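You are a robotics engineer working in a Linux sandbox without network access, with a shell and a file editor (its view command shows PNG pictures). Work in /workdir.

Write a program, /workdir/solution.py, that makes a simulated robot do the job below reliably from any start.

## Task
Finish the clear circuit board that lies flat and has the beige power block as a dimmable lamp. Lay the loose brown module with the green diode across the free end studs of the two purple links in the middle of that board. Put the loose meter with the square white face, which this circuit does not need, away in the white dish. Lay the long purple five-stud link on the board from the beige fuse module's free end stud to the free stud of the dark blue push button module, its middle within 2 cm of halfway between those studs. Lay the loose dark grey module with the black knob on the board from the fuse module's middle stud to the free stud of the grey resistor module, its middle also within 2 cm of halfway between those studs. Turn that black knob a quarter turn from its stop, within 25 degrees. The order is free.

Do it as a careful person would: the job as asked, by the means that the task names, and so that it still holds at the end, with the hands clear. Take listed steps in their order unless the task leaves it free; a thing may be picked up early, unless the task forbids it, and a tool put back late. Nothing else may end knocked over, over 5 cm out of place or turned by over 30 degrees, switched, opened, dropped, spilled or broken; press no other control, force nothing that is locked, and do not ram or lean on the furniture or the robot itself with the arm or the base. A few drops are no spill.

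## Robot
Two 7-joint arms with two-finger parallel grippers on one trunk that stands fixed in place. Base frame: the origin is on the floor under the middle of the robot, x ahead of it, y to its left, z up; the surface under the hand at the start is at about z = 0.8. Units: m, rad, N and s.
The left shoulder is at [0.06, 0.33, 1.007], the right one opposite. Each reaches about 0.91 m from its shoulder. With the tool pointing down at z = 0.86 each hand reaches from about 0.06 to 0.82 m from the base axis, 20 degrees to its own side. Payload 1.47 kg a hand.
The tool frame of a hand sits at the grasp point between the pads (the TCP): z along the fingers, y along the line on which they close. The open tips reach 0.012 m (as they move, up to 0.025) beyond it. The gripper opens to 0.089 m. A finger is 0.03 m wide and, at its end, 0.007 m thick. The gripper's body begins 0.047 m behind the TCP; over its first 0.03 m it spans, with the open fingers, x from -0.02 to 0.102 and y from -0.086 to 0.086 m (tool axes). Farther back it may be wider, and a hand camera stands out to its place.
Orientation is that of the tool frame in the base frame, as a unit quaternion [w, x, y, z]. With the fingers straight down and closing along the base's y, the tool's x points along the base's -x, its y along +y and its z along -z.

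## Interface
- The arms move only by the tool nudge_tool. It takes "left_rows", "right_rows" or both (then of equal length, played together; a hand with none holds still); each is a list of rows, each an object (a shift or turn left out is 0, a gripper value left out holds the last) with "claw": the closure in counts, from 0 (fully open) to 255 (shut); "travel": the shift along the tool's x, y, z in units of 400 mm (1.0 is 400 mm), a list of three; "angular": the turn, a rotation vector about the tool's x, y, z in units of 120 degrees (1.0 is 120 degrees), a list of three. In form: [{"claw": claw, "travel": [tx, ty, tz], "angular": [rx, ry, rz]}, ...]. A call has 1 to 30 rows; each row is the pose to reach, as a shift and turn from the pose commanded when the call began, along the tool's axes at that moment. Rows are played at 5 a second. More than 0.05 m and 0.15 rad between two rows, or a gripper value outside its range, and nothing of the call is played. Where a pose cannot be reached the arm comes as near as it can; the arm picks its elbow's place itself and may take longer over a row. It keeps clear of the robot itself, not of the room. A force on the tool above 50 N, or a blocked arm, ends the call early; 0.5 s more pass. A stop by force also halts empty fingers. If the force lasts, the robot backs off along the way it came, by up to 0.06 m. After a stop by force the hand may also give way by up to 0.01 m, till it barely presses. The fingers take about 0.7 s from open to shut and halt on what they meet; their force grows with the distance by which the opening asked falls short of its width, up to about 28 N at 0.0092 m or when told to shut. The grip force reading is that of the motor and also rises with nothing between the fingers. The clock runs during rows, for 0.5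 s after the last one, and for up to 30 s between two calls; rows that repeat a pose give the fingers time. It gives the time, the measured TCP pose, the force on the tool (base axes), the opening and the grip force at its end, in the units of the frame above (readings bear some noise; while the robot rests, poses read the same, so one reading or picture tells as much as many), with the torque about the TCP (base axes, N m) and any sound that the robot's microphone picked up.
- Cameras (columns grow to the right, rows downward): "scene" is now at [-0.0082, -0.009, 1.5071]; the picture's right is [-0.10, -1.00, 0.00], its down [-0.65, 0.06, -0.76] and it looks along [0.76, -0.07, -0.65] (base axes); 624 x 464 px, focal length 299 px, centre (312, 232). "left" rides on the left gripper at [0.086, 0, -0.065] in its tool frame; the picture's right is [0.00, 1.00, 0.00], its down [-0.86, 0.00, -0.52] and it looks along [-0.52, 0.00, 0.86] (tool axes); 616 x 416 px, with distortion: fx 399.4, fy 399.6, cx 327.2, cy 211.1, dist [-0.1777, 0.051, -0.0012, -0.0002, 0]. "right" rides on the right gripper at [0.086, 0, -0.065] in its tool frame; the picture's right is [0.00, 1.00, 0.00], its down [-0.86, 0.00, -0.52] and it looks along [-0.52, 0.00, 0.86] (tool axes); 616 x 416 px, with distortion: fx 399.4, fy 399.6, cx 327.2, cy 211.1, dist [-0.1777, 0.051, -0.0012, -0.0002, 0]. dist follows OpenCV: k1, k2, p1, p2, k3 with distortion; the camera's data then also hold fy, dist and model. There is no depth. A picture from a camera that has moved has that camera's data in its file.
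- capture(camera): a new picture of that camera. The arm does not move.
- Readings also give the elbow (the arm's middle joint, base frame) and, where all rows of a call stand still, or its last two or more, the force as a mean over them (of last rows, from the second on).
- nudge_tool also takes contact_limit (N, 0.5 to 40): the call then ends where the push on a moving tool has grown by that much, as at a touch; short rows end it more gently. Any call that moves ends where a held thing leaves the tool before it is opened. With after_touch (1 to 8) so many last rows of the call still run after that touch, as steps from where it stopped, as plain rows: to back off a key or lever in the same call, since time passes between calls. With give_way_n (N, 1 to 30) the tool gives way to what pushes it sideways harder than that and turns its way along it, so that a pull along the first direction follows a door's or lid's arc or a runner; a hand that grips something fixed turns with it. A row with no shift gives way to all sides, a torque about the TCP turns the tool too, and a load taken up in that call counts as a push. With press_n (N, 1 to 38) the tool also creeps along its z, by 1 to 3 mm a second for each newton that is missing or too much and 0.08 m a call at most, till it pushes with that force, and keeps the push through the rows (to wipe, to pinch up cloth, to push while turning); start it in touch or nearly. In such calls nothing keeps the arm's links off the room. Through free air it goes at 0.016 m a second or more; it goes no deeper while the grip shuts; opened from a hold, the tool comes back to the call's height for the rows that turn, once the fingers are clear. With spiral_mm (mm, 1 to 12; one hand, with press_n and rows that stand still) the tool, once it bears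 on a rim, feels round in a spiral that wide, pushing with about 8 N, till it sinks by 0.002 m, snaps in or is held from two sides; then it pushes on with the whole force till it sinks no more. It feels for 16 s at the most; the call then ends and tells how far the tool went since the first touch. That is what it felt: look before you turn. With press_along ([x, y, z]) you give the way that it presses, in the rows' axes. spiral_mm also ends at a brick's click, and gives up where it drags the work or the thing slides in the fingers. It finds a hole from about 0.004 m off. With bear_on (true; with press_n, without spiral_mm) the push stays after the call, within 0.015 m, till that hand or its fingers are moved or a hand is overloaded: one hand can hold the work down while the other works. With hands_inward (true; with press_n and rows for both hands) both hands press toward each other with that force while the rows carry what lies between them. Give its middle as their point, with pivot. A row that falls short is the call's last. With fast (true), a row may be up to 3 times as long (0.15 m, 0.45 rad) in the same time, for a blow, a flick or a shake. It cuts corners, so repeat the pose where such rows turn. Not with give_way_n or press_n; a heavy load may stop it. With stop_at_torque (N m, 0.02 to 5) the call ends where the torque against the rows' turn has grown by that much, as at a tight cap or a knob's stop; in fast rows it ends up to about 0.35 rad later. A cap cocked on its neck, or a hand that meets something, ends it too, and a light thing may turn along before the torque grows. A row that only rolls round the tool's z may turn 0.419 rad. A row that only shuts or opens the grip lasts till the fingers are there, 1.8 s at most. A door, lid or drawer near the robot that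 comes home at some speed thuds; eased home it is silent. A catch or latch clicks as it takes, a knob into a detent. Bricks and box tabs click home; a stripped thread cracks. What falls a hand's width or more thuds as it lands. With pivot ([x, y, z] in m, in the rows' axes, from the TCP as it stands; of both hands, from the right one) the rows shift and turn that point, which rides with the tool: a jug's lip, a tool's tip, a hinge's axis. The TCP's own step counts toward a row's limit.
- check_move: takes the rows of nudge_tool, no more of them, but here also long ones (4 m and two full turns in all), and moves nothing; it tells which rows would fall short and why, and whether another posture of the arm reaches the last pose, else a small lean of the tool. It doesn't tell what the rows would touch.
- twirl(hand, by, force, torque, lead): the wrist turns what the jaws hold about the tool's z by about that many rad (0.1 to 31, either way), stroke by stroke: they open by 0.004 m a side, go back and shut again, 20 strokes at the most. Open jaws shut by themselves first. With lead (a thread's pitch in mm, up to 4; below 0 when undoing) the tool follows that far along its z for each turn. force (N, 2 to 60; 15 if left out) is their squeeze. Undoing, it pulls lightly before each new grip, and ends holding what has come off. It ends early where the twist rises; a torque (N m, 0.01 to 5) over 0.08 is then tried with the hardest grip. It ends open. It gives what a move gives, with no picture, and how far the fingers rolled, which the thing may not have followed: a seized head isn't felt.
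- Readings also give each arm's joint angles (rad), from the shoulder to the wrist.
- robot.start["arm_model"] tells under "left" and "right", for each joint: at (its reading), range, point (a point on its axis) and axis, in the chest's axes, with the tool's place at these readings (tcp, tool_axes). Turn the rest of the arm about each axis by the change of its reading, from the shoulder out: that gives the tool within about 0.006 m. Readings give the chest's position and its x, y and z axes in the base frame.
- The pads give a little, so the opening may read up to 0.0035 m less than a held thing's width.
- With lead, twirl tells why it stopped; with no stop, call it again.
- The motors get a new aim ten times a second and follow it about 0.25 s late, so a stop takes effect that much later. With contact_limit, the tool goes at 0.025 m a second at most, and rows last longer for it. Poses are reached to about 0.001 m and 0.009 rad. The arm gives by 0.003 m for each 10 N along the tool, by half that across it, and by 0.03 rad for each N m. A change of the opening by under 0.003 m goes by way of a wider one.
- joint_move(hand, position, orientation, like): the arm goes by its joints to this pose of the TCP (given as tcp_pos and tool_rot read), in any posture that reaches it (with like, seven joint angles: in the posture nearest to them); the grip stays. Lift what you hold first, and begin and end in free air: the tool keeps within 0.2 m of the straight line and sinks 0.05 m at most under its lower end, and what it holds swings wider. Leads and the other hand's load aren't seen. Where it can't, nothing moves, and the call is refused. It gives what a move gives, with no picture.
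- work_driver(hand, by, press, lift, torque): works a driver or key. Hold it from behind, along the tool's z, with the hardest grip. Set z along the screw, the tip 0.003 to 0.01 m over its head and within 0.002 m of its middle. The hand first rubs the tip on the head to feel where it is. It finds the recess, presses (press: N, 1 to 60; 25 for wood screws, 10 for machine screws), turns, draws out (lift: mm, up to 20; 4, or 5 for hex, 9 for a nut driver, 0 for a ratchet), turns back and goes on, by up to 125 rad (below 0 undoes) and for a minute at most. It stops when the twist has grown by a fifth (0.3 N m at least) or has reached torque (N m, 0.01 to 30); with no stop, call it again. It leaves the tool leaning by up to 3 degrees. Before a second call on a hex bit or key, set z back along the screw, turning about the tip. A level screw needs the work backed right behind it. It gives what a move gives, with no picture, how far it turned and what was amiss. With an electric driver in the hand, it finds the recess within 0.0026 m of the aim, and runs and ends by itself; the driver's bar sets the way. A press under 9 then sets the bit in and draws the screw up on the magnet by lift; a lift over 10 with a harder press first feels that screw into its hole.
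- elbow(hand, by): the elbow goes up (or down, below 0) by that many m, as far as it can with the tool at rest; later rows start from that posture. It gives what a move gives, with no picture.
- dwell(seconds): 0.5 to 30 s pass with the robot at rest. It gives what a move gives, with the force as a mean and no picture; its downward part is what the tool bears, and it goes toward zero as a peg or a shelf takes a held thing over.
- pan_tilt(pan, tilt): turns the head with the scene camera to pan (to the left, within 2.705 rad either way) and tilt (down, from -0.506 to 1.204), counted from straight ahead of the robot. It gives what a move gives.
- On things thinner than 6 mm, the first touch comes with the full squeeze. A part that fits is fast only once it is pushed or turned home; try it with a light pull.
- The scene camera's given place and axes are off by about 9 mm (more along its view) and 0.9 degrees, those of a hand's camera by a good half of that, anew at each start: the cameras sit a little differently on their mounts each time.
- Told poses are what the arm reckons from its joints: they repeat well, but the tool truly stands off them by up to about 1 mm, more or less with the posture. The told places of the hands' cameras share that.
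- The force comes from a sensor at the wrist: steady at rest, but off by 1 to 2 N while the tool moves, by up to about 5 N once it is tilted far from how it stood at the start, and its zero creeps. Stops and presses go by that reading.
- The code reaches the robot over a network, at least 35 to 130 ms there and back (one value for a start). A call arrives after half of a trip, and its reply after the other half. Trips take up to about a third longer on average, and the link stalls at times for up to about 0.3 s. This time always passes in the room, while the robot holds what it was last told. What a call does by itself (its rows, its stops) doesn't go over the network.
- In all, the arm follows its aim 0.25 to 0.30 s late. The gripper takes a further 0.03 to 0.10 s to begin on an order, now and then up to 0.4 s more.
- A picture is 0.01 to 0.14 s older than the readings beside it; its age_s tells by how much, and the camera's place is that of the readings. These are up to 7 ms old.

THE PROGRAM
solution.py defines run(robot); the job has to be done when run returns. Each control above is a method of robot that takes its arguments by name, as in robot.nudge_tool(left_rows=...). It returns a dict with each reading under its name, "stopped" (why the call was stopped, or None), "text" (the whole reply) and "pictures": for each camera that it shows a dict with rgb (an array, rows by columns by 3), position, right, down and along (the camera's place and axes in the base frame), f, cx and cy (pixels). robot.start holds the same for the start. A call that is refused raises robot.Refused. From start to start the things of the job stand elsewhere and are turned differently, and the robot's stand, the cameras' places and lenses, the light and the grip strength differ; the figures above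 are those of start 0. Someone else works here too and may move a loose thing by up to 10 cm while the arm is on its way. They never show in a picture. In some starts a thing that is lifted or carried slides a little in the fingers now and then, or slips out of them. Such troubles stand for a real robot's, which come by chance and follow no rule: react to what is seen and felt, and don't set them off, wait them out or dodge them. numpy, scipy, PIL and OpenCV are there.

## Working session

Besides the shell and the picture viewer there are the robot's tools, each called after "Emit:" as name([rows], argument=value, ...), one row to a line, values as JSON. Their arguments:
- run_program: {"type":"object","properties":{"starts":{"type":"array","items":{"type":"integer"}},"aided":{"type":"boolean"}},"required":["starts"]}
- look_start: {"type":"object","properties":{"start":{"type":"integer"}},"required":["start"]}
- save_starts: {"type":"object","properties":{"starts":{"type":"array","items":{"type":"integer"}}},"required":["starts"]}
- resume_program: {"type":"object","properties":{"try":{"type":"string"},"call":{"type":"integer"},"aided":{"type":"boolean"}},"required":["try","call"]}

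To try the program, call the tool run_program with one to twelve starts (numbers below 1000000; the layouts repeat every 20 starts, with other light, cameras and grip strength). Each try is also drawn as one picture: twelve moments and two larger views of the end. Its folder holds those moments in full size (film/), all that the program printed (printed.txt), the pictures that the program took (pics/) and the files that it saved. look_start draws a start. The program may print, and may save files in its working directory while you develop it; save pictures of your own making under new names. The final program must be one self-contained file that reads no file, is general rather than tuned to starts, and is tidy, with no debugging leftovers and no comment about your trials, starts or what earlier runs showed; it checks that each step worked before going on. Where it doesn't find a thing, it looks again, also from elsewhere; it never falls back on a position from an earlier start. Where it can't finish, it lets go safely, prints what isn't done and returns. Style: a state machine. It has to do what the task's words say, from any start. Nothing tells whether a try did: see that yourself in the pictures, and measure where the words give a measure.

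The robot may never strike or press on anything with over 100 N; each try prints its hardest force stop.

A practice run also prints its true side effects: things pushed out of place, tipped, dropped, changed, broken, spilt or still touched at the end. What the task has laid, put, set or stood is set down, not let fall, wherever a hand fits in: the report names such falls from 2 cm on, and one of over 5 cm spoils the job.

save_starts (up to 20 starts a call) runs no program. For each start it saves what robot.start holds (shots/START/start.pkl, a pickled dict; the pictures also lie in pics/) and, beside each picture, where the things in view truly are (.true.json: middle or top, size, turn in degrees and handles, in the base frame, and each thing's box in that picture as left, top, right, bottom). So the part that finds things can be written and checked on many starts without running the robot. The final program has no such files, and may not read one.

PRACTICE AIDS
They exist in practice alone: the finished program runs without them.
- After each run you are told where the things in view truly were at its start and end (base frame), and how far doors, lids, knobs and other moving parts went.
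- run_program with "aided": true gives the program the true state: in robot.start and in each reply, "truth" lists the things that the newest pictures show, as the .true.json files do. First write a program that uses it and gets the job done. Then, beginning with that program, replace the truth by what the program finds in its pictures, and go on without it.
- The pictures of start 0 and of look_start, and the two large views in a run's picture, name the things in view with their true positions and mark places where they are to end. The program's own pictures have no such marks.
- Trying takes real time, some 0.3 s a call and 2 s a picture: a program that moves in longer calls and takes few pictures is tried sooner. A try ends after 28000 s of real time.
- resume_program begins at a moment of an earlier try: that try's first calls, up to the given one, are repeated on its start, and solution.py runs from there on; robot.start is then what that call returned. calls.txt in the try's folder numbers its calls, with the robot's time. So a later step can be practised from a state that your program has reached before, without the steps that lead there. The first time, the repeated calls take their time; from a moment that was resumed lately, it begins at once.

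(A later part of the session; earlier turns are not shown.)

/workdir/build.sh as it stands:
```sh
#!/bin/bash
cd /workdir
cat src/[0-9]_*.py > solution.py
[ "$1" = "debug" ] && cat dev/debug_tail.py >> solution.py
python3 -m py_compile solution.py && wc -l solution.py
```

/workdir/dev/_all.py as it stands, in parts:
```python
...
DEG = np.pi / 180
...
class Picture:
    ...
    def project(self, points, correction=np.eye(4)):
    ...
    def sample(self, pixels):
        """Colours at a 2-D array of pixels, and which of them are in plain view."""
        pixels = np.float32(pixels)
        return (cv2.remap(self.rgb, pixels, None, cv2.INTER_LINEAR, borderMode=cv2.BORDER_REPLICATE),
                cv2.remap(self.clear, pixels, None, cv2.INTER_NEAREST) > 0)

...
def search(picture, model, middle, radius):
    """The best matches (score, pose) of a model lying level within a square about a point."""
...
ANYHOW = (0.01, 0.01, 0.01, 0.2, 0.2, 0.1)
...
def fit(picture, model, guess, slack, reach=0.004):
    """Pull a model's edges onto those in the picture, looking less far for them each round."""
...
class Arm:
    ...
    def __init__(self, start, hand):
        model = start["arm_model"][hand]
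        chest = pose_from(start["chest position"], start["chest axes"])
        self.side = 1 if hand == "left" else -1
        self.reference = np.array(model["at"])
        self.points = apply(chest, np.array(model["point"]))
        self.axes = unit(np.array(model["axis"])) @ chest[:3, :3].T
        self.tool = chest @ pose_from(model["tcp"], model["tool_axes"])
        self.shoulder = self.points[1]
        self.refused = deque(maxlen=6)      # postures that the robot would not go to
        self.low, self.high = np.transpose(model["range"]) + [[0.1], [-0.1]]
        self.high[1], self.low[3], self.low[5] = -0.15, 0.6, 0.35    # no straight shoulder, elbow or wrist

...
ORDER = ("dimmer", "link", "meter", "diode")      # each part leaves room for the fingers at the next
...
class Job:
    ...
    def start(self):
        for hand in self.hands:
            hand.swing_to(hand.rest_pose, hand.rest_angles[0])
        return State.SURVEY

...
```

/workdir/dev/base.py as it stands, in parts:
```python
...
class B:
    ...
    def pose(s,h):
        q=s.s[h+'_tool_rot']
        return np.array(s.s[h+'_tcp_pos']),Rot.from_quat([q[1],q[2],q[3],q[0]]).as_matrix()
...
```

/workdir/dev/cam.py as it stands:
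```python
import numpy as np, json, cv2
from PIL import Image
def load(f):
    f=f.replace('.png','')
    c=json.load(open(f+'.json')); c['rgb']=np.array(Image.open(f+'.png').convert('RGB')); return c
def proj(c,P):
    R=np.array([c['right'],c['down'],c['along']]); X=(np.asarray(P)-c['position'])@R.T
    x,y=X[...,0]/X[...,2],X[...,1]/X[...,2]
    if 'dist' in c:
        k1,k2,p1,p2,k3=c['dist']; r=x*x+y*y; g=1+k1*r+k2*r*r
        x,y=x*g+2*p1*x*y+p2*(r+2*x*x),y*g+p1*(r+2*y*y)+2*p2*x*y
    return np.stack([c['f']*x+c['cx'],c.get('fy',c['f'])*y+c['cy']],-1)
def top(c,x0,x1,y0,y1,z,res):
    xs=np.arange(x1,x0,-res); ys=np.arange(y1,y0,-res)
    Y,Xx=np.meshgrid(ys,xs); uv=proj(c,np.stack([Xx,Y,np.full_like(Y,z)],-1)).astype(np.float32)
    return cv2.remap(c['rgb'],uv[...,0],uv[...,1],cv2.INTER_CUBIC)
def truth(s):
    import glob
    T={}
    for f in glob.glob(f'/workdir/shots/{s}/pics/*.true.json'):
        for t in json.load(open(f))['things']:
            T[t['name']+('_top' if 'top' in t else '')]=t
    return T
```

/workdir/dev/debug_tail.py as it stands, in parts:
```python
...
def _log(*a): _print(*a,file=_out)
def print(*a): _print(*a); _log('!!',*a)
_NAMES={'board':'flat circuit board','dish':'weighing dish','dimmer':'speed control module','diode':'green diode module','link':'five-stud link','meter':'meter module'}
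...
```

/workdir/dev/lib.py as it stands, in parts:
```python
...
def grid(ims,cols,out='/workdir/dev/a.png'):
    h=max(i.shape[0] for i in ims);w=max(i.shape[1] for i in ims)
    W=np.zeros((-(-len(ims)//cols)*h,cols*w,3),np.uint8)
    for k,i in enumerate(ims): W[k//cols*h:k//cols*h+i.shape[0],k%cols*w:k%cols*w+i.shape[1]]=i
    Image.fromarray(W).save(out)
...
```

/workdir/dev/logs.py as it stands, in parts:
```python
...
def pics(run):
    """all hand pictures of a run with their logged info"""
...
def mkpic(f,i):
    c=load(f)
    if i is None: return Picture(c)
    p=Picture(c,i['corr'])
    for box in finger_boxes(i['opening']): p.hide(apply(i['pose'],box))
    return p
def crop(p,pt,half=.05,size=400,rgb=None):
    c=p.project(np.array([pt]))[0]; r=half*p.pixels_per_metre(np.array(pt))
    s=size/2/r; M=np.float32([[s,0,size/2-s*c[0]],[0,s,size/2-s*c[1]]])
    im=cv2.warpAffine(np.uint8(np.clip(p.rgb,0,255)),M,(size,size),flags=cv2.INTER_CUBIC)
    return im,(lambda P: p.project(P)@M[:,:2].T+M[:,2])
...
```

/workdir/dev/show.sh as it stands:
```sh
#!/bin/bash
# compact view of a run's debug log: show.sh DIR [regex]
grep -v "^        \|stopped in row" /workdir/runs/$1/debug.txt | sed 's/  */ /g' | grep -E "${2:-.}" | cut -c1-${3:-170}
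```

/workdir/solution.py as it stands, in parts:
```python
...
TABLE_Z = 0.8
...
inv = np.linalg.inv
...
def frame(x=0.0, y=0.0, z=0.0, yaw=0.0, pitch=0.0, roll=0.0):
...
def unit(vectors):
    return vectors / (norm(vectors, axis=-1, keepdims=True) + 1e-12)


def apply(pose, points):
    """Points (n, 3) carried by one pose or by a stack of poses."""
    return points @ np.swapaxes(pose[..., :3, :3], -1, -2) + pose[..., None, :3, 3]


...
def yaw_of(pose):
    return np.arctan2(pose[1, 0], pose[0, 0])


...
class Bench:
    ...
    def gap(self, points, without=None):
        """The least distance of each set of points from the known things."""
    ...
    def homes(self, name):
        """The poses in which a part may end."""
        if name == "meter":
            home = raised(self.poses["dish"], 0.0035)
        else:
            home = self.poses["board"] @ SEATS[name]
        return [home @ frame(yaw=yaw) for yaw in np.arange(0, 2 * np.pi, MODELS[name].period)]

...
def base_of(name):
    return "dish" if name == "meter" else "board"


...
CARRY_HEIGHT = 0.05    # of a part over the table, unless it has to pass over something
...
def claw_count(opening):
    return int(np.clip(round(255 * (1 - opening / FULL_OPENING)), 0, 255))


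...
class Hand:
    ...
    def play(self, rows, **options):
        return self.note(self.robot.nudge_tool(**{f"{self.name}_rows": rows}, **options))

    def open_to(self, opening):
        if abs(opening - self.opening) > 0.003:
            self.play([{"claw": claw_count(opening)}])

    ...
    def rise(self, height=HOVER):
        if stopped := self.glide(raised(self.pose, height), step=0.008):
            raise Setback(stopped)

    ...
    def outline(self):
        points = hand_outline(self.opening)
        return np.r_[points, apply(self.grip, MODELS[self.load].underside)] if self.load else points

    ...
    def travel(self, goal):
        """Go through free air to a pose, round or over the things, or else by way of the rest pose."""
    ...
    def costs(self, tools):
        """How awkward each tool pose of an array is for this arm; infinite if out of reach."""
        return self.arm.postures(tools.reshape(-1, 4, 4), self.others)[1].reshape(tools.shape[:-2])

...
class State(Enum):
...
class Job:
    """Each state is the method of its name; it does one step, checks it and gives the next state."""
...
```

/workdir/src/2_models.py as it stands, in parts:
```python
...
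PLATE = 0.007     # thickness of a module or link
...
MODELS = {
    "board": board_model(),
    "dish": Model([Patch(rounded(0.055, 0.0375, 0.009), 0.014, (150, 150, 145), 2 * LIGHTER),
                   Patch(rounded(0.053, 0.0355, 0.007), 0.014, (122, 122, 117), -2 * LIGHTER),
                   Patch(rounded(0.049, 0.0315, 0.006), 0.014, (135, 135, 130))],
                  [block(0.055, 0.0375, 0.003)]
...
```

```bash
cd /workdir && cat > dev/drop_tail.py <<'E'

# ======== practice only: let parts go in mid-carry, to exercise the recovery
_drops=Counter(); _rng=np.random.default_rng(); _carry0=Job.carry
def _carry(self):
    h=self.hand
    if not self.going_home or _drops[self.part]>=DROPS.get(self.part,0): return _carry0(self)
    home=self.bench.homes(self.part)[0]; now=h.pose@h.grip
    for _ in range(60):
        P=frame(*(home[:2,3]+_rng.uniform(-.06,.06,2)+.03*unit(now[:2,3]-home[:2,3])),TABLE_Z+CARRY_HEIGHT,yaw_of(now)+_rng.uniform(-1.6,1.6))
        T=P@inv(h.grip)
        if np.isfinite(h.costs(T[None]))[0] and self.bench.gap(apply(T,h.outline()),self.part)>.008:
            try: h.travel(T)
            except NoWay: continue
            break
    else: return _carry0(self)
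    _drops[self.part]+=1
    w=h.opening; name=h.load; h.load=None; side=_rng.choice([-1,1])*_rng.uniform(0,.012)
    h.play([{'claw':claw_count(w+.01),'travel':[0,side/.4,0]},{'travel':[0,side/.4,0]}]); h.rise(.02); h.open_to(0); h.load=name
    t=[t for t in _spy.r.capture(camera=h.name).get('truth',[]) if t['name']==_NAMES[name]]; _spy.n+=1; _spy.log.append((_spy.n,'capture',{}))
    _log('!! DROPPED',name,[(np.round((np.array(x['centre'])-self.bench.poses[base_of(name)][:3,3])*1000),x['yaw'],x['tilt']) for x in t])
    try: h.play([{'travel':[0,0,0]}])
    except Setback: pass
    return State.RECOVER
Job.carry=_carry
E
./build.sh debug && cat dev/drop_tail.py >> solution.py && echo "DROPS=dict(dimmer=4,link=3,meter=3,diode=3)" >> solution.py
```

```text
1514 solution.py
```

Emit:
run_program(starts=[19,3,8,9,12,17], aided=true)

```text
start 19: the program ran to its end; ended at 1020 s after 774 calls; force stops 0; side effects: speed control module was let fall 5 cm into its place; picture: runs/025_start19/film.png
truly, at the start (base frame, m): green diode module middle [0.55, 0.2, 0.805], turned 0.0 degrees; middle diode gap top [0.606, -0.001, 0.818], turned -90.0 degrees; meter module middle [0.692, -0.154, 0.809], turned -90.0 degrees; weighing dish top [0.379, -0.224, 0.802], turned 144.0 degrees; five-stud link middle [0.623, -0.175, 0.805], turned -90.0 degrees; flat circuit board middle [0.648, -0.001, 0.804], turned -90.0 degrees; speed control module middle [0.42, -0.06, 0.806], turned 0.0 degrees; speed knob middle [0.42, -0.06, 0.821], turned to 0.0 degrees (shut 0.0, open 180.0); power plug middle [0.557, 0.08, 0.839], turned -90.0 degrees; slide switch middle [0.523, 0.03, 0.825], slid to 0.0 (shut 0.0, open 0.006); slide switch module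 middle [0.523, 0.027, 0.816], turned -90.0 degrees; weighing dish middle [0.379, -0.224, 0.807], turned 144.0 degrees; power block middle [0.551, 0.069, 0.817], turned -90.0 degrees; fuse module middle [0.522, -0.029, 0.809], turned -90.0 degrees; three-stud link middle [0.579, 0.027, 0.816], turned -90.0 degrees; two-stud link middle [0.593, 0.027, 0.809], turned 0.0 degrees
truly, at the end (base frame, m): green diode module middle [0.602, -0.005, 0.826], turned 1.0 degrees; middle diode gap top [0.603, -0.005, 0.818], turned -89.0 degrees; meter module middle [0.366, -0.193, 0.825], turned -121.0 degrees; weighing dish top [0.379, -0.224, 0.802], turned 144.0 degrees; five-stud link middle [0.575, -0.062, 0.818], turned 1.0 degrees; flat circuit board middle [0.645, -0.004, 0.804], turned -89.0 degrees; speed control module middle [0.477, 0.008, 0.81], turned 61.0 degrees; speed knob middle [0.464, 0.015, 0.808], turned to 89.2 degrees (shut 0.0, open 180.0); weighing dish middle [0.379, -0.224, 0.807], turned 144.0 degrees
truly, parts that move: speed knob turns from 0 (shut) to 180 (open) degrees: 0 at the start, 0 to 89.2 on the way, 89.2 at the end; slide switch slides from 0 (shut) to 6 (open) mm: 0 at the start, 0 to 0 on the way, 0 at the end; push button slides from 0 (shut) to 2 (open) mm: -0 at the start, -0 to -0 on the way, -0 at the end; meter needle turns from 0 (shut) to 95 (open) degrees: 0 at the start, 0 to 0.1 on the way, -0 at the end; supply switch turns from -12 (shut) to 12 (open) degrees: -12 at the start, -12 to -12 on the way, -12 at the end
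FIND: the dimmer is not to be seen
FIND: the dimmer is not to be seen
FIND: the meter is not to be seen
FIND: the meter is not to be seen
CARRY: the diode can't be set down there with this grip
CARRY: the diode can't be set down there with this grip
GRASP: the fingers shut to 0.000 m on the diode
GRASP: stopped in row 7 (left hand): the force on the tool changed by as much as was asked; the commanded pose now lies on the row's line, as far along as the tool got
Not done: the dimmer is not in its place; the meter is not in its place

start 3: the program ran to its end; ended at 1008 s after 766 calls; force stops 0; side effects: five-stud link was let fall 4 cm into its place; speed control module was let fall 4 cm into its place; picture: runs/025_start3/film.png
truly, at the start (base frame, m): green diode module middle [0.613, 0.164, 0.805], turned 4.0 degrees; middle diode gap top [0.656, -0.051, 0.818], turned -90.0 degrees; meter module middle [0.742, -0.204, 0.809], turned -90.0 degrees; weighing dish top [0.359, -0.166, 0.802], turned -94.0 degrees; five-stud link middle [0.672, -0.24, 0.805], turned -90.0 degrees; flat circuit board middle [0.698, -0.051, 0.804], turned -90.0 degrees; speed control module middle [0.47, -0.11, 0.806], turned 0.0 degrees; speed knob middle [0.47, -0.11, 0.821], turned to 0.0 degrees (shut 0.0, open 180.0); weighing dish middle [0.359, -0.166, 0.807], turned -94.0 degrees; fuse module middle [0.572, -0.079, 0.809], turned -90.0 degrees; power plug middle [0.607, 0.03, 0.839], turned -90.0 degrees; slide switch middle [0.572, -0.02, 0.825], slid to 0.0 (shut 0.0, open 0.006); slide switch module middle [0.572, -0.023, 0.816], turned -90.0 degrees; power block middle [0.601, 0.019, 0.817], turned -90.0 degrees; clear spacer middle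 [0.628, -0.051, 0.809], turned -90.0 degrees; resistor module middle [0.656, -0.079, 0.81], turned 180.0 degrees
truly, at the end (base frame, m): green diode module middle [0.657, -0.05, 0.826], turned 1.0 degrees; middle diode gap top [0.656, -0.051, 0.818], turned -90.0 degrees; meter module middle [0.424, -0.102, 0.814], turned -69.0 degrees; weighing dish top [0.359, -0.166, 0.802], turned -94.0 degrees; five-stud link middle [0.672, -0.124, 0.81], turned -3.0 degrees; flat circuit board middle [0.698, -0.051, 0.804], turned -90.0 degrees; speed control module middle [0.58, -0.174, 0.81], turned -4.0 degrees; speed knob middle [0.579, -0.189, 0.808], turned to 89.8 degrees (shut 0.0, open 180.0); weighing dish middle [0.359, -0.166, 0.807], turned -94.0 degrees
truly, parts that move: speed knob turns from 0 (shut) to 180 (open) degrees: 0 at the start, 0 to 89.9 on the way, 89.8 at the end; slide switch slides from 0 (shut) to 6 (open) mm: 0 at the start, 0 to 0 on the way, 0 at the end; push button slides from 0 (shut) to 2 (open) mm: -0 at the start, -0 to -0 on the way, -0 at the end; meter needle turns from 0 (shut) to 95 (open) degrees: 0 at the start, 0 to 2.7 on the way, 2.7 at the end
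FIND: the dimmer is not to be seen
FIND: the dimmer is not to be seen
CARRY: the link slipped out of the fingers
PLAN: no hand can get a grip on the link
FIND: the meter is not to be seen
FIND: the meter is not to be seen
Not done: the dimmer is not in its place; the link is not in its place; the meter is not in its place

start 8: the program ran to its end; ended at 1054 s after 749 calls; force stops 0; side effects: green diode module was let fall 4 cm into its place; speed control module was let fall 3 cm into its place; picture: runs/025_start8/film.png
truly, at the start (base frame, m): green diode module middle [0.564, 0.167, 0.805], turned 92.0 degrees; middle diode gap top [0.606, -0.051, 0.818], turned -90.0 degrees; meter module middle [0.692, -0.204, 0.809], turned -90.0 degrees; weighing dish top [0.354, -0.264, 0.802], turned -85.0 degrees; five-stud link middle [0.63, -0.27, 0.805], turned -90.0 degrees; flat circuit board middle [0.648, -0.051, 0.804], turned -90.0 degrees; speed control module middle [0.42, -0.11, 0.806], turned 0.0 degrees; speed knob middle [0.42, -0.11, 0.821], turned to 0.0 degrees (shut 0.0, open 180.0); power plug middle [0.556, 0.03, 0.839], turned -90.0 degrees; slide switch middle [0.522, -0.02, 0.825], slid to 0.0 (shut 0.0, open 0.006); slide switch module middle [0.522, -0.023, 0.816], turned -90.0 degrees; power block middle [0.55, 0.019, 0.817], turned -90.0 degrees; three-stud link middle [0.578, -0.023, 0.816], turned -90.0 degrees; weighing dish middle [0.354, -0.264, 0.807], turned -85.0 degrees; two-stud link middle [0.592, -0.023, 0.809], turned 0.0 degrees; fuse module middle [0.522, -0.079, 0.809], turned -90.0 degrees
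truly, at the end (base frame, m): green diode module middle [0.642, -0.005, 0.818], turned -112.0 degrees; middle diode gap top [0.592, -0.055, 0.818], turned -91.0 degrees; meter module middle [0.285, -0.276, 0.816], turned 25.0 degrees; weighing dish top [0.354, -0.264, 0.802], turned -85.0 degrees; five-stud link middle [0.57, -0.115, 0.816], turned 178.0 degrees; flat circuit board middle [0.634, -0.056, 0.804], turned -91.0 degrees; speed control module middle [0.583, -0.07, 0.825], turned -94.0 degrees; speed knob middle [0.58, -0.064, 0.811], turned to 89.7 degrees (shut 0.0, open 180.0); weighing dish middle [0.354, -0.264, 0.807], turned -85.0 degrees
truly, parts that move: speed knob turns from 0 (shut) to 180 (open) degrees: 0 at the start, 0 to 89.8 on the way, 89.7 at the end; slide switch slides from 0 (shut) to 6 (open) mm: 0 at the start, 0 to 0 on the way, 0 at the end; push button slides from 0 (shut) to 2 (open) mm: -0 at the start, -0 to -0 on the way, -0 at the end; meter needle turns from 0 (shut) to 95 (open) degrees: 0 at the start, 0 to 0.1 on the way, -0 at the end; supply switch turns from -12 (shut) to 12 (open) degrees: -12 at the start, -12 to -12 on the way, -12 at the end
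FIND: the dimmer is not to be seen
GRASP: stopped in row 7 (right hand): the force on the tool changed by as much as was asked; the commanded pose now lies on the row's line, as far along as the tool got
GRASP: stopped in row 6 (right hand): the force on the tool changed by as much as was asked; the commanded pose now lies on the row's line, as far along as the tool got
GRASP: stopped in row 6 (right hand): the force on the tool changed by as much as was asked; the commanded pose now lies on the row's line, as far along as the tool got
GRASP: the fingers shut to 0.005 m on the diode
CARRY: the diode slipped out of the fingers
FIND: stopped (right hand): the held thing left the tool; the commanded pose is now the measured one
GRASP: stopped in row 5 (right hand): the force on the tool changed by as much as was asked; the commanded pose now lies on the row's line, as far along as the tool got
GRASP: stopped in row 5 (right hand): the force on the tool changed by as much as was asked; the commanded pose now lies on the row's line, as far along as the tool got
GRASP: stopped in row 5 (right hand): the force on the tool changed by as much as was asked; the commanded pose now lies on the row's line, as far along as the tool got
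GRASP: stopped in row 5 (right hand): the force on the tool changed by as much as was asked; the commanded pose now lies on the row's line, as far along as the tool got
Not done: the dimmer is not in its place; the link is not in its place; the meter is not in its place; the diode is not in its place

start 9: the program ran to its end; ended at 2294 s after 1719 calls; force stops 1, the hardest at 50 N; side effects: wire was pushed out of place; green diode module was let fall 3 cm into its place; five-stud link was let fall 4 cm into its place; picture: runs/025_start9/film.png
truly, at the start (base frame, m): green diode module middle [0.6, 0.2, 0.805], turned 0.0 degrees; middle diode gap top [0.656, -0.001, 0.818], turned -90.0 degrees; meter module middle [0.742, -0.154, 0.809], turned -90.0 degrees; weighing dish top [0.474, -0.275, 0.802], turned 60.0 degrees; five-stud link middle [0.661, -0.179, 0.805], turned -90.0 degrees; flat circuit board middle [0.698, -0.001, 0.804], turned -90.0 degrees; speed control module middle [0.47, -0.06, 0.806], turned 0.0 degrees; speed knob middle [0.47, -0.06, 0.821], turned to 0.0 degrees (shut 0.0, open 180.0); power plug middle [0.607, 0.08, 0.839], turned -90.0 degrees; slide switch middle [0.573, 0.03, 0.825], slid to 0.0 (shut 0.0, open 0.006); slide switch module middle [0.573, 0.027, 0.816], turned -90.0 degrees; power block middle [0.601, 0.069, 0.817], turned -90.0 degrees; weighing dish middle [0.474, -0.275, 0.807], turned 60.0 degrees; fuse module middle [0.572, -0.029, 0.809], turned -90.0 degrees; three-stud link middle [0.629, 0.027, 0.816], turned -90.0 degrees; supply switch middle [0.306, 0.066, 0.705], turned to -12.0 degrees (shut -12.0, open 12.0)
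truly, at the end (base frame, m): green diode module middle [0.656, -0.009, 0.822], turned -42.0 degrees; middle diode gap top [0.654, -0.002, 0.818], turned -90.0 degrees; meter module middle [0.529, -0.215, 0.814], turned -23.0 degrees; weighing dish top [0.474, -0.275, 0.802], turned 60.0 degrees; five-stud link middle [0.6, -0.134, 0.809], turned -114.0 degrees; flat circuit board middle [0.696, -0.002, 0.804], turned -90.0 degrees; speed control module middle [0.598, -0.032, 0.819], turned 0.0 degrees; speed knob middle [0.598, -0.032, 0.834], turned to 89.7 degrees (shut 0.0, open 180.0); weighing dish middle [0.474, -0.275, 0.807], turned 60.0 degrees
truly, parts that move: speed knob turns from 0 (shut) to 180 (open) degrees: 0 at the start, 0 to 89.7 on the way, 89.7 at the end; slide switch slides from 0 (shut) to 6 (open) mm: 0 at the start, 0 to 0 on the way, 0 at the end; supply switch turns from -12 (shut) to 12 (open) degrees: -12 at the start, -12 to -12 on the way, -12 at the end; push button slides from 0 (shut) to 2 (open) mm: -0 at the start, -0 to -0 on the way, -0 at the end; meter needle turns from 0 (shut) to 95 (open) degrees: 0 at the start, 0 to 2.7 on the way, 2.7 at the end
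PLAN: no hand can get a grip on the link
PLAN: no hand can get a grip on the link
PLAN: no hand can get a grip on the link
PLAN: no hand can get a grip on the link
PLAN: no hand can get a grip on the link
GRASP: the fingers shut to 0.000 m on the diode
PLAN: no hand can get a grip on the diode
PLAN: no hand can get a grip on the diode
APPROACH: stopped (right hand): the force on the tool passed its limit at 50 N (the readings are from after the stop); the commanded pose is now the measured one
Not done: the link is not in its place; the meter is not in its place; the diode is not in its place

start 12: the program ran to its end; ended at 714 s after 533 calls; force stops 0; side effects: green diode module was let fall 2 cm into its place; speed control module was let fall 5 cm into its place; picture: runs/025_start12/film.png
truly, at the start (base frame, m): green diode module middle [0.591, 0.084, 0.805], turned -59.0 degrees; middle diode gap top [0.656, -0.101, 0.818], turned -90.0 degrees; meter module middle [0.742, -0.254, 0.809], turned -90.0 degrees; weighing dish top [0.462, -0.409, 0.802], turned 88.0 degrees; five-stud link middle [0.675, -0.29, 0.805], turned -90.0 degrees; flat circuit board middle [0.698, -0.101, 0.804], turned -90.0 degrees; speed control module middle [0.47, -0.16, 0.806], turned 0.0 degrees; speed knob middle [0.47, -0.16, 0.821], turned to 0.0 degrees (shut 0.0, open 180.0); power plug middle [0.606, -0.02, 0.839], turned -90.0 degrees; slide switch middle [0.572, -0.07, 0.825], slid to 0.0 (shut 0.0, open 0.006); slide switch module middle [0.572, -0.073, 0.816], turned -90.0 degrees; power block middle [0.6, -0.031, 0.817], turned -90.0 degrees; three-stud link middle [0.628, -0.073, 0.816], turned -90.0 degrees; fuse module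 middle [0.572, -0.129, 0.809], turned -90.0 degrees; weighing dish middle [0.462, -0.409, 0.807], turned 88.0 degrees; two-stud link middle [0.642, -0.073, 0.809], turned 0.0 degrees
truly, at the end (base frame, m): green diode module middle [0.691, -0.089, 0.823], turned -1.0 degrees; middle diode gap top [0.656, -0.101, 0.818], turned -90.0 degrees; meter module middle [0.462, -0.407, 0.813], turned 89.0 degrees; weighing dish top [0.462, -0.409, 0.802], turned 89.0 degrees; five-stud link middle [0.628, -0.157, 0.818], turned 0.0 degrees; flat circuit board middle [0.698, -0.101, 0.804], turned -90.0 degrees; speed control module middle [0.524, -0.069, 0.81], turned -117.0 degrees
truly, parts that move: speed knob turns from 0 (shut) to 180 (open) degrees: 0 at the start, 0 to 87.4 on the way, 87.4 at the end; slide switch slides from 0 (shut) to 6 (open) mm: 0 at the start, 0 to 0 on the way, 0 at the end; push button slides from 0 (shut) to 2 (open) mm: -0 at the start, -0 to -0 on the way, -0 at the end; meter needle turns from 0 (shut) to 95 (open) degrees: 0 at the start, 0 to 0.2 on the way, 0 at the end
FIND: the dimmer is not to be seen
FIND: the dimmer is not to be seen
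PLAN: no hand can get a grip on the diode
PLAN: no hand can get a grip on the diode
PLAN: no hand can get a grip on the diode
PLAN: no hand can get a grip on the diode
PLAN: no hand can get a grip on the diode
Not done: the dimmer is not in its place; the diode is not in its place

start 17: the program ran to its end; ended at 1395 s after 973 calls; force stops 0; side effects: green diode module was let fall 4 cm into its place; five-stud link was let fall 5 cm into its place; speed control module was let fall 2 cm into its place; picture: runs/025_start17/film.png
truly, at the start (base frame, m): green diode module middle [0.544, 0.19, 0.805], turned 114.0 degrees; middle diode gap top [0.606, -0.001, 0.818], turned -90.0 degrees; meter module middle [0.692, -0.154, 0.809], turned -90.0 degrees; weighing dish top [0.479, -0.18, 0.802], turned 178.0 degrees; five-stud link middle [0.629, -0.185, 0.805], turned -90.0 degrees; flat circuit board middle [0.648, -0.001, 0.804], turned -90.0 degrees; speed control module middle [0.42, -0.06, 0.806], turned 0.0 degrees; speed knob middle [0.42, -0.06, 0.821], turned to 0.0 degrees (shut 0.0, open 180.0); weighing dish middle [0.479, -0.18, 0.807], turned 178.0 degrees; power plug middle [0.557, 0.08, 0.839], turned -90.0 degrees; slide switch middle [0.523, 0.03, 0.825], slid to 0.0 (shut 0.0, open 0.006); slide switch module middle [0.523, 0.027, 0.816], turned -90.0 degrees; power block middle [0.551, 0.069, 0.817], turned -90.0 degrees; fuse module middle [0.522, -0.029, 0.809], turned -90.0 degrees; three-stud link middle [0.579, 0.027, 0.816], turned -90.0 degrees; two-stud link middle [0.593, 0.027, 0.809], turned 0.0 degrees
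truly, at the end (base frame, m): green diode module middle [0.554, 0.01, 0.817], turned 104.0 degrees; middle diode gap top [0.605, -0.001, 0.818], turned -90.0 degrees; meter module middle [0.479, -0.18, 0.813], turned 178.0 degrees; weighing dish top [0.479, -0.18, 0.802], turned 178.0 degrees; five-stud link middle [0.577, -0.057, 0.819], turned 0.0 degrees; flat circuit board middle [0.647, -0.001, 0.804], turned -90.0 degrees; speed control module middle [0.597, 0.014, 0.822], turned 128.0 degrees; speed knob middle [0.597, 0.008, 0.837], turned to 100.0 degrees (shut 0.0, open 180.0); meter needle middle [0.485, -0.175, 0.821], turned to 0.0 degrees (shut 0.0, open 95.0); weighing dish middle [0.479, -0.18, 0.807], turned 178.0 degrees
truly, parts that move: speed knob turns from 0 (shut) to 180 (open) degrees: 0 at the start, 0 to 100 on the way, 100 at the end; slide switch slides from 0 (shut) to 6 (open) mm: 0 at the start, 0 to 0 on the way, 0 at the end; push button slides from 0 (shut) to 2 (open) mm: -0 at the start, -0 to -0 on the way, -0 at the end; meter needle turns from 0 (shut) to 95 (open) degrees: 0 at the start, 0 to 0.9 on the way, 0 at the end; supply switch turns from -12 (shut) to 12 (open) degrees: -12 at the start, -12 to -12 on the way, -12 at the end
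GRASP: stopped in row 6 (left hand): the force on the tool changed by as much as was asked; the commanded pose now lies on the row's line, as far along as the tool got
PLAN: no hand can get a grip on the dimmer
PLAN: no hand can get a grip on the dimmer
GRASP: stopped in row 6 (right hand): the force on the tool changed by as much as was asked; the commanded pose now lies on the row's line, as far along as the tool got
PLAN: no hand can get a grip on the diode
PLAN: no hand can get a grip on the diode
PLAN: no hand can get a grip on the diode
PLAN: no hand can get a grip on the diode
Not done: the dimmer is not in its place; the diode is not in its place
```

```bash
cd /workdir/dev && for d in ../runs/025_*; do echo $d; grep DROPPED $d/debug.txt | sed 's/!! DROPPED//; s/array//; s/[][()]//g; s/  */ /g; s/\.,/,/g; s/\.0//g' | tr '\n' ';'; echo; done; ./show.sh 025_start9 | grep -B14 -A3 "APPROACH: stopped"
```

```text
../runs/025_start12
 dimmer -156, -40, 8, -100, 12; dimmer -175, 31, 10, -117, 101; link -24, -110, 11, -113, 6; link -43, -41, 18, -62, 17; link -44, -67, 15, -143, 5; meter 71, 1, 9, -93, 0; meter 77, 44, 9, -159, 0; meter 1, -3, 13, 134, 0; diode -8, 13, 23, -1, 50;
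../runs/025_start17
 dimmer -189, -40, 6, 78, 0; dimmer -103, -10, 22, 122, 9; dimmer -54, 20, 26, 153, 32; link -36, -24, 19, -104, 169; link -80, -62, 9, -73, 150; link -73, -59, 16, 7, 180; meter 101, -34, 9, -65, 0; meter 80, -32, 18, -25, 13; meter 4, 13, 20, -68, 10; diode -92, 12, 17, 104, 33;
../runs/025_start19
 dimmer -172, 9, 10, 61, 101; link -66, -32, 20, -156, 4; link -71, -44, 16, -105, 15; link -115, 15, 23, -155, 0; meter -17, 33, 25, -121, 61; diode -52, -2, 24, -72, 10; diode -27, -53, 28, -142, 4; diode -29, -15, 22, 150, 19;
../runs/025_start3
 dimmer -119, -121, 10, -4, 101; link -61, -77, 10, -38, 1; link -61, -70, 13, 11, 4; link -27, -71, 10, -3, 51; meter 94, 116, 9, 18, 0; meter 65, 65, 14, -69, 90; diode -1, 9, 28, -21, 6; diode -72, -16, 17, -12, 18; diode -112, -30, 16, 66, 17;
../runs/025_start8
 dimmer -97, 9, 14, -79, 8; dimmer -47, -13, 20, -83, 125; link -101, -42, 15, -23, 6; link -93, -101, 9, 80, 149; link -85, -57, 9, 94, 149; meter 69, 65, 9, -109, 0; meter 1, -13, 23, -24, 0; meter -68, -12, 16, 25, 13; diode 5, 10, 20, 169, 17; diode 48, 12, 15, -152, 20;
../runs/025_start9
 dimmer -88, 17, 26, 24, 3; dimmer -72, -66, 12, -11, 7; dimmer -152, -42, 14, 1, 12; dimmer -84, -92, 11, 76, 4; link -96, -131, 9, -115, 90; link -97, -131, 9, -114, 90; meter 77, -1, 9, -133, 0; meter 32, 65, 9, -22, 0; meter 56, 60, 14, -23, 90; diode -61, 22, 18, -78, 10; diode -41, -7, 22, -42, 60;
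 [1675] locate diode False
 [1678] locate diode True [597.4 82.8 806.8 0.4 -4.3 -0.9] ERR [-59. 91.9 -9.7] yaw 42.4 tilt 4.4/60 home False 
== plan diode call 1678 t=2231.2 cpu=390
 pick right [-0. -9. 18.2 90. 0. 0. ] 0.089 
== approach diode call 1678 t=2231.2 cpu=391
 [1683] locate diode False
== find diode call 1683 t=2240.6 cpu=393
 [1685] locate diode False
 [1688] locate diode False
 [1702] locate diode True [ 263.1 -546.8 800. -124.6 0. 0. ] ERR [-392.9 -537.8 -16.5] yaw -82.6 tilt 0.0/60 home False 
== plan diode call 1702 t=2267.6 cpu=401
 pick right [ 0. 0. 26.8 0. 0. 0. ] 0.035 
== approach diode call 1702 t=2267.6 cpu=402
 [1704] joint_move stopped: stopped (right hand): the force on the tool passed its limit at 50 N (the readings are from after the stop); the commanded pose is now the mea
!! APPROACH: stopped (right hand): the force on the tool passed its limit at 50 N (the readings are from after the stop); the commanded pose is now the measured one
== recover diode call 1704 t=2273.3 cpu=402
== find dimmer call 1704 t=2273.3 cpu=402
 [1713] locate dimmer True [597.5 -32. 813. -0. 0. 0. ] ERR [-0.5 0. 0. ] yaw -0.0 tilt 0.0/0 89.7 home True knob 89.99999999999997
```

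```bash
cd /workdir/dev && cat lib.py | head -40; cat > drops.py <<'E'
from logs import *
NAMES={'board':'flat circuit board','dish':'weighing dish','dimmer':'speed control module','diode':'green diode module','link':'five-stud link','meter':'meter module'}
def cases(runs):
    """(run, call, file, info, name, truth) for every FIND/APPROACH picture with its part in view"""
    for run in runs:
        for n,f,i in pics(run):
            if i and i['state'] in('find','approach') and i['part'] in ORDER and not i['load']:
                yield run,n,f,i,i['part'],i['truth'].get(NAMES[i['part']])
R25=['25_19','25_3','25_8','25_9','25_12','25_17']
if __name__=='__main__':
    tiles=[];seen=set()
    for run,n,f,i,name,t in cases(R25):
        if not t or t['tilt']<28: continue
        key=(run,name,tuple(np.round(t['centre'],2)))
        if key in seen: continue
        seen.add(key); p=mkpic(f,i); im,_=crop(p,t['centre'],.065,260)
        cv2.putText(im,f"{run}:{n} {name} {t['tilt']}",(3,14),0,.45,(255,255,0),1); tiles.append(im)
    print(len(tiles),t)
    tiles=tiles[:20]+[tiles[0]*0]*(20-len(tiles))
    cv2.imwrite('/tmp/m.png',np.vstack([np.hstack(tiles[k:k+5]) for k in range(0,20,5)])[...,::-1])
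E
python3 drops.py
```

```text
import glob,sys,json,pickle,time
import numpy as np, cv2
from PIL import Image
from cam import load,truth
src=''.join(open(f).read() for f in sorted(glob.glob('/workdir/src/[0-9]_*.py')))
open('/workdir/dev/_all.py','w').write(src)
from _all import *
import _all as S
np.set_printoptions(suppress=True,linewidth=200)
NAMES={'board':'flat circuit board','dish':'weighing dish','dimmer':'speed control module','diode':'green diode module','link':'five-stud link','meter':'meter module'}
def tpose(T,n):
    t=T.get(NAMES[n])
    if t is None and NAMES[n]+'_top' in T:
        t=T[NAMES[n]+'_top']; return frame(*t['top'][:2],.8,t['yaw']*DEG)
    return None if t is None else frame(*t['centre'][:2],t['foot_top_z'][0],(t['yaw']+(90 if n=='board' else 0))*DEG)
def err(n,a,b):
    return np.round(np.r_[(a[:3,3]-b[:3,3])*1000,wrap(yaw_of(a)-yaw_of(b),MODELS[n].period)/DEG],1)
def overlay(pic,items,sc=2,adjust=np.eye(4)):
    im=cv2.resize(np.uint8(np.clip(pic.rgb*(.6+.4*pic.clear[...,None])+np.array([0,0,40])*(1-pic.clear[...,None]),0,255)),None,fx=sc,fy=sc,interpolation=cv2.INTER_CUBIC)
    for n,pose in items:
        pts,found,nr,st=find_edges(pic,MODELS[n],pose,.0006); px=pic.project(apply(pose,pts),adjust)
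        for p,f,s in zip(px,found,st):
            ok=s>.5 and norm(p-f)<1.2
            cv2.circle(im,tuple(np.int32(np.round((p+.5)*sc-.5))),1 if sc>1 else 0,(0,255,0) if ok else (255,0,0),-1)
    return im
def grid(ims,cols,out='/workdir/dev/a.png'):
    h=max(i.shape[0] for i in ims);w=max(i.shape[1] for i in ims)
    W=np.zeros((-(-len(ims)//cols)*h,cols*w,3),np.uint8)
    for k,i in enumerate(ims): W[k//cols*h:k//cols*h+i.shape[0],k%cols*w:k%cols*w+i.shape[1]]=i
    Image.fromarray(W).save(out)
def told_cam(c):
    T=frame(*c['position']); T[:3,:3]=Rotation.from_matrix(np.transpose([c['right'],c['down'],c['along']])).as_matrix(); return T
def tool_of(st,h):
    T=frame(*st[h+'_tcp_pos']); T[:3,:3]=Rotation.from_quat(st[h+'_tool_rot'],scalar_first=True).as_matrix(); return T
def start(s): return pickle.load(open(f'/workdir/shots/{s}/start.pkl','rb'))
def rpic(run,name,w=.089,corr=np.eye(4)):
    d=glob.glob(f'/workdir/runs/{run}_*')[0]; s=int(d.split('start')[-1].split('_')[0])%20; st=start(s); h=name.split('_')[1]
    c=load(f'{d}/pics/{name}')
    if h=='scene': return Picture(c)
    p=Picture(c,corr); p.tool=told_cam(c)@inv(CAMERA_MOUNT)
20 {'name': 'meter module', 'centre': [0.479, -0.18, 0.813], 'size': [0.077, 0.029, 0.019], 'yaw': 178.0, 'tilt': 0, 'foot_top_z': [0.804, 0.823]}
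```

View /tmp/m.png

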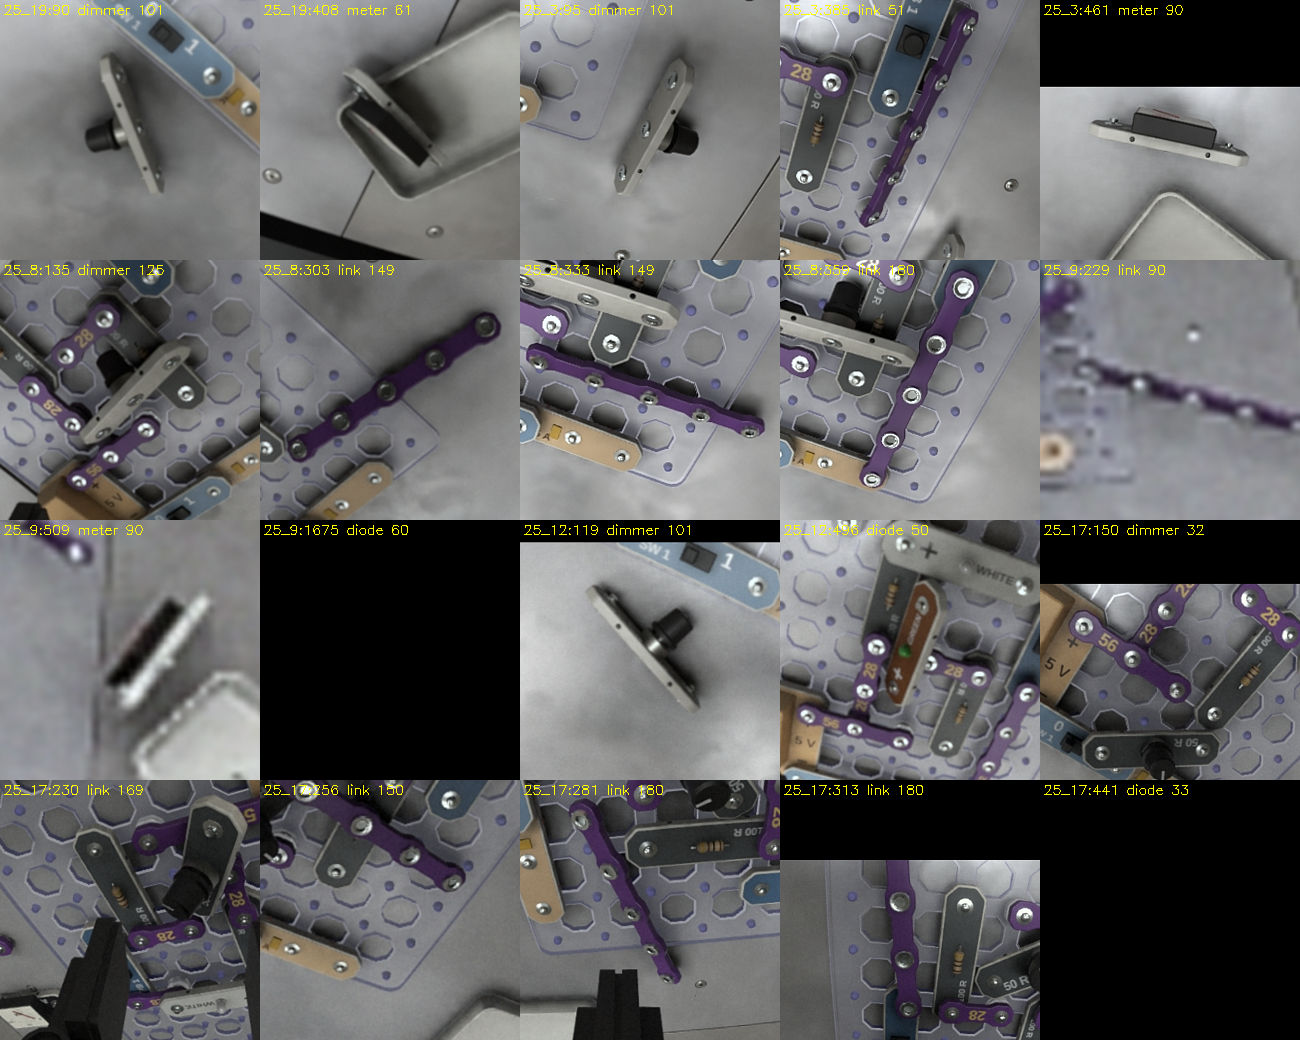

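```bash
cd /workdir/dev && cat > fp.py <<'E'
import glob,re,sys,numpy as np
good={};bad=[]
for d in sorted(glob.glob('/workdir/runs/0*/debug.txt')):
    run=d.split('/')[3]
    if int(run[:3])<int(sys.argv[1]): continue
    ref=[];ms=[]
    for l in open(d):
        if l.strip().startswith('matches'): ms=eval(l[l.index('['):]); ref=[]
        m=re.search(r'refine \w+ (\[[^\]]*\]) sup (\S+) vis (\S+)',l)
        if m: ref.append((np.array(m.group(1)[1:-1].split(),float),float(m.group(2)),float(m.group(3))))
        m=re.search(r'\[(\d+)\] locate (\w+) True \[([^\]]*)\](?: ERR \[([^\]]*)\] yaw (\S+) tilt (\S+)/(\S+))?',l)
        if m and m.group(2)!='dish' and ref:
            p=np.array(m.group(3).split(),float); k=np.argmin([np.abs(r[0][:3]-p[:3]).sum() for r in ref])
            e=np.array(m.group(4).split(),float) if m.group(4) else np.array([999.]); row=(ms[k][0],ref[k][1],ref[k][2])
            if np.abs(e).max()>5: bad.append((run[1:].replace('start',''),m.group(1),m.group(2),*row,np.round(e).astype(int).tolist(),m.group(6),m.group(7)))
            else: good.setdefault((m.group(2),'table' if p[2]==800 else 'up'),[]).append(row)
for k,v in sorted(good.items()):
    v=np.array(v); v=np.c_[v,v[:,0]+v[:,1]]; print(k,len(v),np.percentile(v,[0,5,50],axis=0).T.round(2).tolist())
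for b in bad: print(*b)
E
python3 fp.py 15
```

```text
('board', 'table') 1 [[0.48, 0.48, 0.48], [0.77, 0.77, 0.77], [0.66, 0.66, 0.66], [1.25, 1.25, 1.25]]
('dimmer', 'table') 154 [[0.64, 0.71, 0.82], [0.5, 0.91, 0.96], [0.58, 1.0, 1.0], [1.14, 1.65, 1.78]]
('dimmer', 'up') 49 [[0.5, 0.53, 0.62], [0.46, 0.75, 0.94], [0.97, 1.0, 1.0], [0.99, 1.41, 1.55]]
('diode', 'table') 53 [[0.75, 0.77, 0.85], [0.84, 0.92, 0.98], [0.86, 1.0, 1.0], [1.65, 1.73, 1.82]]
('diode', 'up') 48 [[0.67, 0.69, 0.77], [0.6, 0.63, 0.96], [1.0, 1.0, 1.0], [1.35, 1.38, 1.74]]
('link', 'table') 147 [[0.73, 0.75, 0.85], [0.56, 0.63, 0.88], [0.71, 0.97, 1.0], [1.33, 1.4, 1.72]]
('link', 'up') 80 [[0.58, 0.69, 0.76], [0.45, 0.58, 0.82], [0.58, 0.79, 1.0], [1.22, 1.36, 1.58]]
('meter', 'table') 91 [[0.6, 0.63, 0.73], [0.71, 0.74, 0.93], [1.0, 1.0, 1.0], [1.37, 1.5, 1.65]]
('meter', 'up') 57 [[0.62, 0.65, 0.76], [0.63, 0.73, 0.94], [1.0, 1.0, 1.0], [1.32, 1.47, 1.66]]
21_10 487 meter 0.8 0.86 1.0 [-3, 8, 0] 0.0 0
25_12 441 meter 0.76 0.86 1.0 [1, -6, -2] 1.8 0
25_12 496 diode 0.67 0.53 1.0 [-12, 2, -23] 5.9 50
25_12 501 diode 0.65 0.46 1.0 [-7, 3, -15] 1.0 50
25_12 507 diode 0.65 0.48 1.0 [-8, 3, -18] 4.0 50
25_12 513 diode 0.65 0.45 1.0 [-9, 3, -20] 5.5 50
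25_12 519 diode 0.65 0.49 1.0 [-8, 3, -19] 5.0 50
25_17 153 dimmer 0.56 0.76 1.0 [-5, 3, -28] 4.7 32
25_17 156 dimmer 0.54 0.68 1.0 [-5, 2, -19] 8.4 32
25_17 171 dimmer 0.55 0.52 1.0 [-8, -5, -25] 6.0 32
25_17 174 dimmer 0.52 0.46 1.0 [-1, -5, -7] 6.3 32
25_17 197 dimmer 0.56 0.64 1.0 [-8, 2, -20] 8.7 32
25_17 509 diode 0.57 0.48 0.68 [-4, 71, 2] 5.7 33
25_17 523 diode 0.6 0.59 0.88 [-2, 9, -9] 3.9 33
25_17 601 diode 0.58 0.45 0.74 [-5, 73, -6] 4.3 33
25_17 674 diode 0.61 0.46 0.69 [5, 79, 11] 2.2 33
25_17 740 diode 0.59 0.48 0.72 [-5, 72, 1] 7.1 33
25_17 754 diode 0.61 0.59 0.87 [-2, 10, -10] 1.5 33
25_17 774 diode 0.63 0.49 1.0 [-2, 73, 2] 3.5 33
25_17 788 diode 0.61 0.5 1.0 [-8, 27, -5] 7.6 33
25_17 793 diode 0.62 0.45 1.0 [-8, 0, -8] 4.7 33
25_17 871 diode 0.58 0.47 0.71 [-5, 72, -1] 5.5 33
25_17 960 diode 0.61 0.47 0.69 [3, 77, 5] 0.2 33
25_19 645 diode 0.76 0.71 1.0 [-5, 3, -7] 8.4 19
25_19 648 diode 0.75 0.65 1.0 [-6, 3, -7] 8.3 19
25_19 661 diode 0.76 0.66 1.0 [-5, 4, -6] 7.5 19
25_19 677 diode 0.69 0.47 1.0 [-6, 4, -5] 7.9 19
25_3 340 link 0.62 0.52 0.73 [22, -19, -2] 2.3 1
25_3 388 link 0.54 0.57 1.0 [-48, 74, -7] 7.1 51
25_3 394 link 0.53 0.53 1.0 [-44, 72, 3] 3.3 51
25_3 399 link 0.54 0.84 0.64 [-43, 127, 4] 1.2 51
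25_3 403 link 0.52 0.67 0.56 [12, 99, 7] 1.9 51
25_3 412 link 0.56 0.48 1.0 [-44, 71, 3] 2.0 51
25_3 417 link 0.56 0.85 0.64 [-43, 127, 4] 1.0 51
25_8 93 dimmer 0.51 0.51 1.0 [5, 2, 2] 5.1 8
25_8 119 dimmer 0.6 0.78 1.0 [4, 1, -6] 5.4 8
25_8 381 link 0.82 0.61 1.0 [-5, -2, -6] 3.3 150
25_8 397 link 0.75 0.52 0.64 [28, 0, 0] 3.0 150
25_8 425 link 0.83 0.63 1.0 [-5, -2, -6] 2.7 150
25_8 669 diode 0.87 1.0 1.0 [-1, -1, -5] 15.2 20
25_8 702 diode 0.81 0.79 1.0 [1, 4, -7] 7.9 24
25_8 714 diode 0.8 0.79 1.0 [1, 4, -7] 8.5 24
25_8 726 diode 0.81 0.8 1.0 [1, 4, -7] 8.1 24
25_8 738 diode 0.81 0.8 1.0 [0, 4, -7] 8.1 24
25_9 232 link 0.53 0.56 1.0 [22, 137, -6] 6.3 90
25_9 238 link 0.52 0.55 1.0 [26, 133, 7] 2.6 90
25_9 243 link 0.59 0.6 0.72 [27, 164, 5] 0.8 90
25_9 247 link 0.54 0.8 0.68 [27, 187, 6] 1.0 90
25_9 249 link 0.57 0.87 0.63 [27, 187, 5] 1.3 90
25_9 309 link 0.57 0.55 1.0 [79, 60, -4] 9.6 90
25_9 354 link 0.57 0.55 1.0 [79, 61, -4] 9.7 90
25_9 399 link 0.57 0.55 1.0 [80, 60, -3] 9.2 90
25_9 444 link 0.57 0.55 1.0 [79, 61, -4] 9.3 90
25_9 599 meter 0.53 0.49 0.57 [46, 166, -2] 2.2 90
25_9 674 meter 0.53 0.46 0.63 [45, 170, 4] 0.7 90
25_9 766 meter 0.53 0.49 0.58 [45, 169, 2] 2.9 90
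25_9 860 meter 0.54 0.5 0.61 [45, 170, 3] 1.0 90
25_9 964 meter 0.55 0.5 0.61 [45, 170, 2] 1.4 90
25_9 1062 meter 0.53 0.52 0.59 [44, 177, 11] 4.3 90
25_9 1153 meter 0.53 0.52 0.58 [45, 169, 2] 2.9 90
25_9 1230 meter 0.53 0.47 0.61 [46, 166, -2] 1.5 90
25_9 1328 meter 0.54 0.48 0.61 [45, 169, 2] 3.0 90
25_9 1420 meter 0.53 0.49 0.57 [44, 173, 7] 3.8 90
25_9 1509 meter 0.54 0.53 0.59 [46, 166, -1] 2.4 90
25_9 1562 diode 0.65 0.56 1.0 [-6, 18, -10] 4.1 10
25_9 1568 diode 0.62 0.48 1.0 [-8, 28, -7] 0.9 10
25_9 1620 diode 0.64 0.48 1.0 [-8, 26, -5] 1.6 10
25_9 1636 diode 0.64 0.51 1.0 [-3, 14, -2] 6.3 10
25_9 1657 diode 0.63 0.65 0.83 [2, -12, -2] 7.2 10
25_9 1660 diode 0.64 0.6 0.82 [2, -12, -3] 7.0 10
25_9 1678 diode 0.58 0.48 1.0 [-59, 92, -10] 4.4 60
25_9 1702 diode 0.55 0.45 1.0 [-393, -538, -16] 0.0 60
```

```bash
cd /workdir && cp -r src /tmp/src_v1 && cd dev && python3 - <<'E'
from drops import *
print(start(0)['arm_model']['right']['range'])
tiles=[];seen=set()
for run,n,f,i,name,t in cases(['17_13','17_24','16_5','16_10','17_15','25_8','25_17']):
    if name!='link' or not t: continue
    key=(run,tuple(np.round(t['centre'],2)))
    if key in seen or (run[:2]=='25' and t['tilt']<100): continue
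    p=mkpic(f,i); P=frame(*t['centre'][:2],t['centre'][2]-.005,t['yaw']*DEG); s=fit(p,MODELS['link'],P,ANYHOW)
    if s.visible<.9: continue
    seen.add(key)
    hx,hy=.066,.011; xs,ys=np.meshgrid(np.arange(-hx,hx,1/4000),np.arange(hy,-hy,-1/4000))
    im=np.uint8(np.clip(p.sample(p.project(apply(s.pose,np.stack([xs,ys,xs*0+PLATE],-1))))[0],0,255))
    cv2.putText(im,f"{run}:{n} {t['tilt']}",(3,12),0,.4,(255,255,0),1); tiles.append(im)
tiles=tiles[:6]+tiles[8:12]+tiles[-8:]
grid(tiles,2,'/tmp/m.png')
E
```

```text
[[-3.05433, 3.05433], [-2.02458, 2.05949], [-3.05433, 3.05433], [-0.05236, 3.15905], [-3.05433, 3.05433], [-1.65806, 3.10669], [-3.05433, 3.05433]]
```

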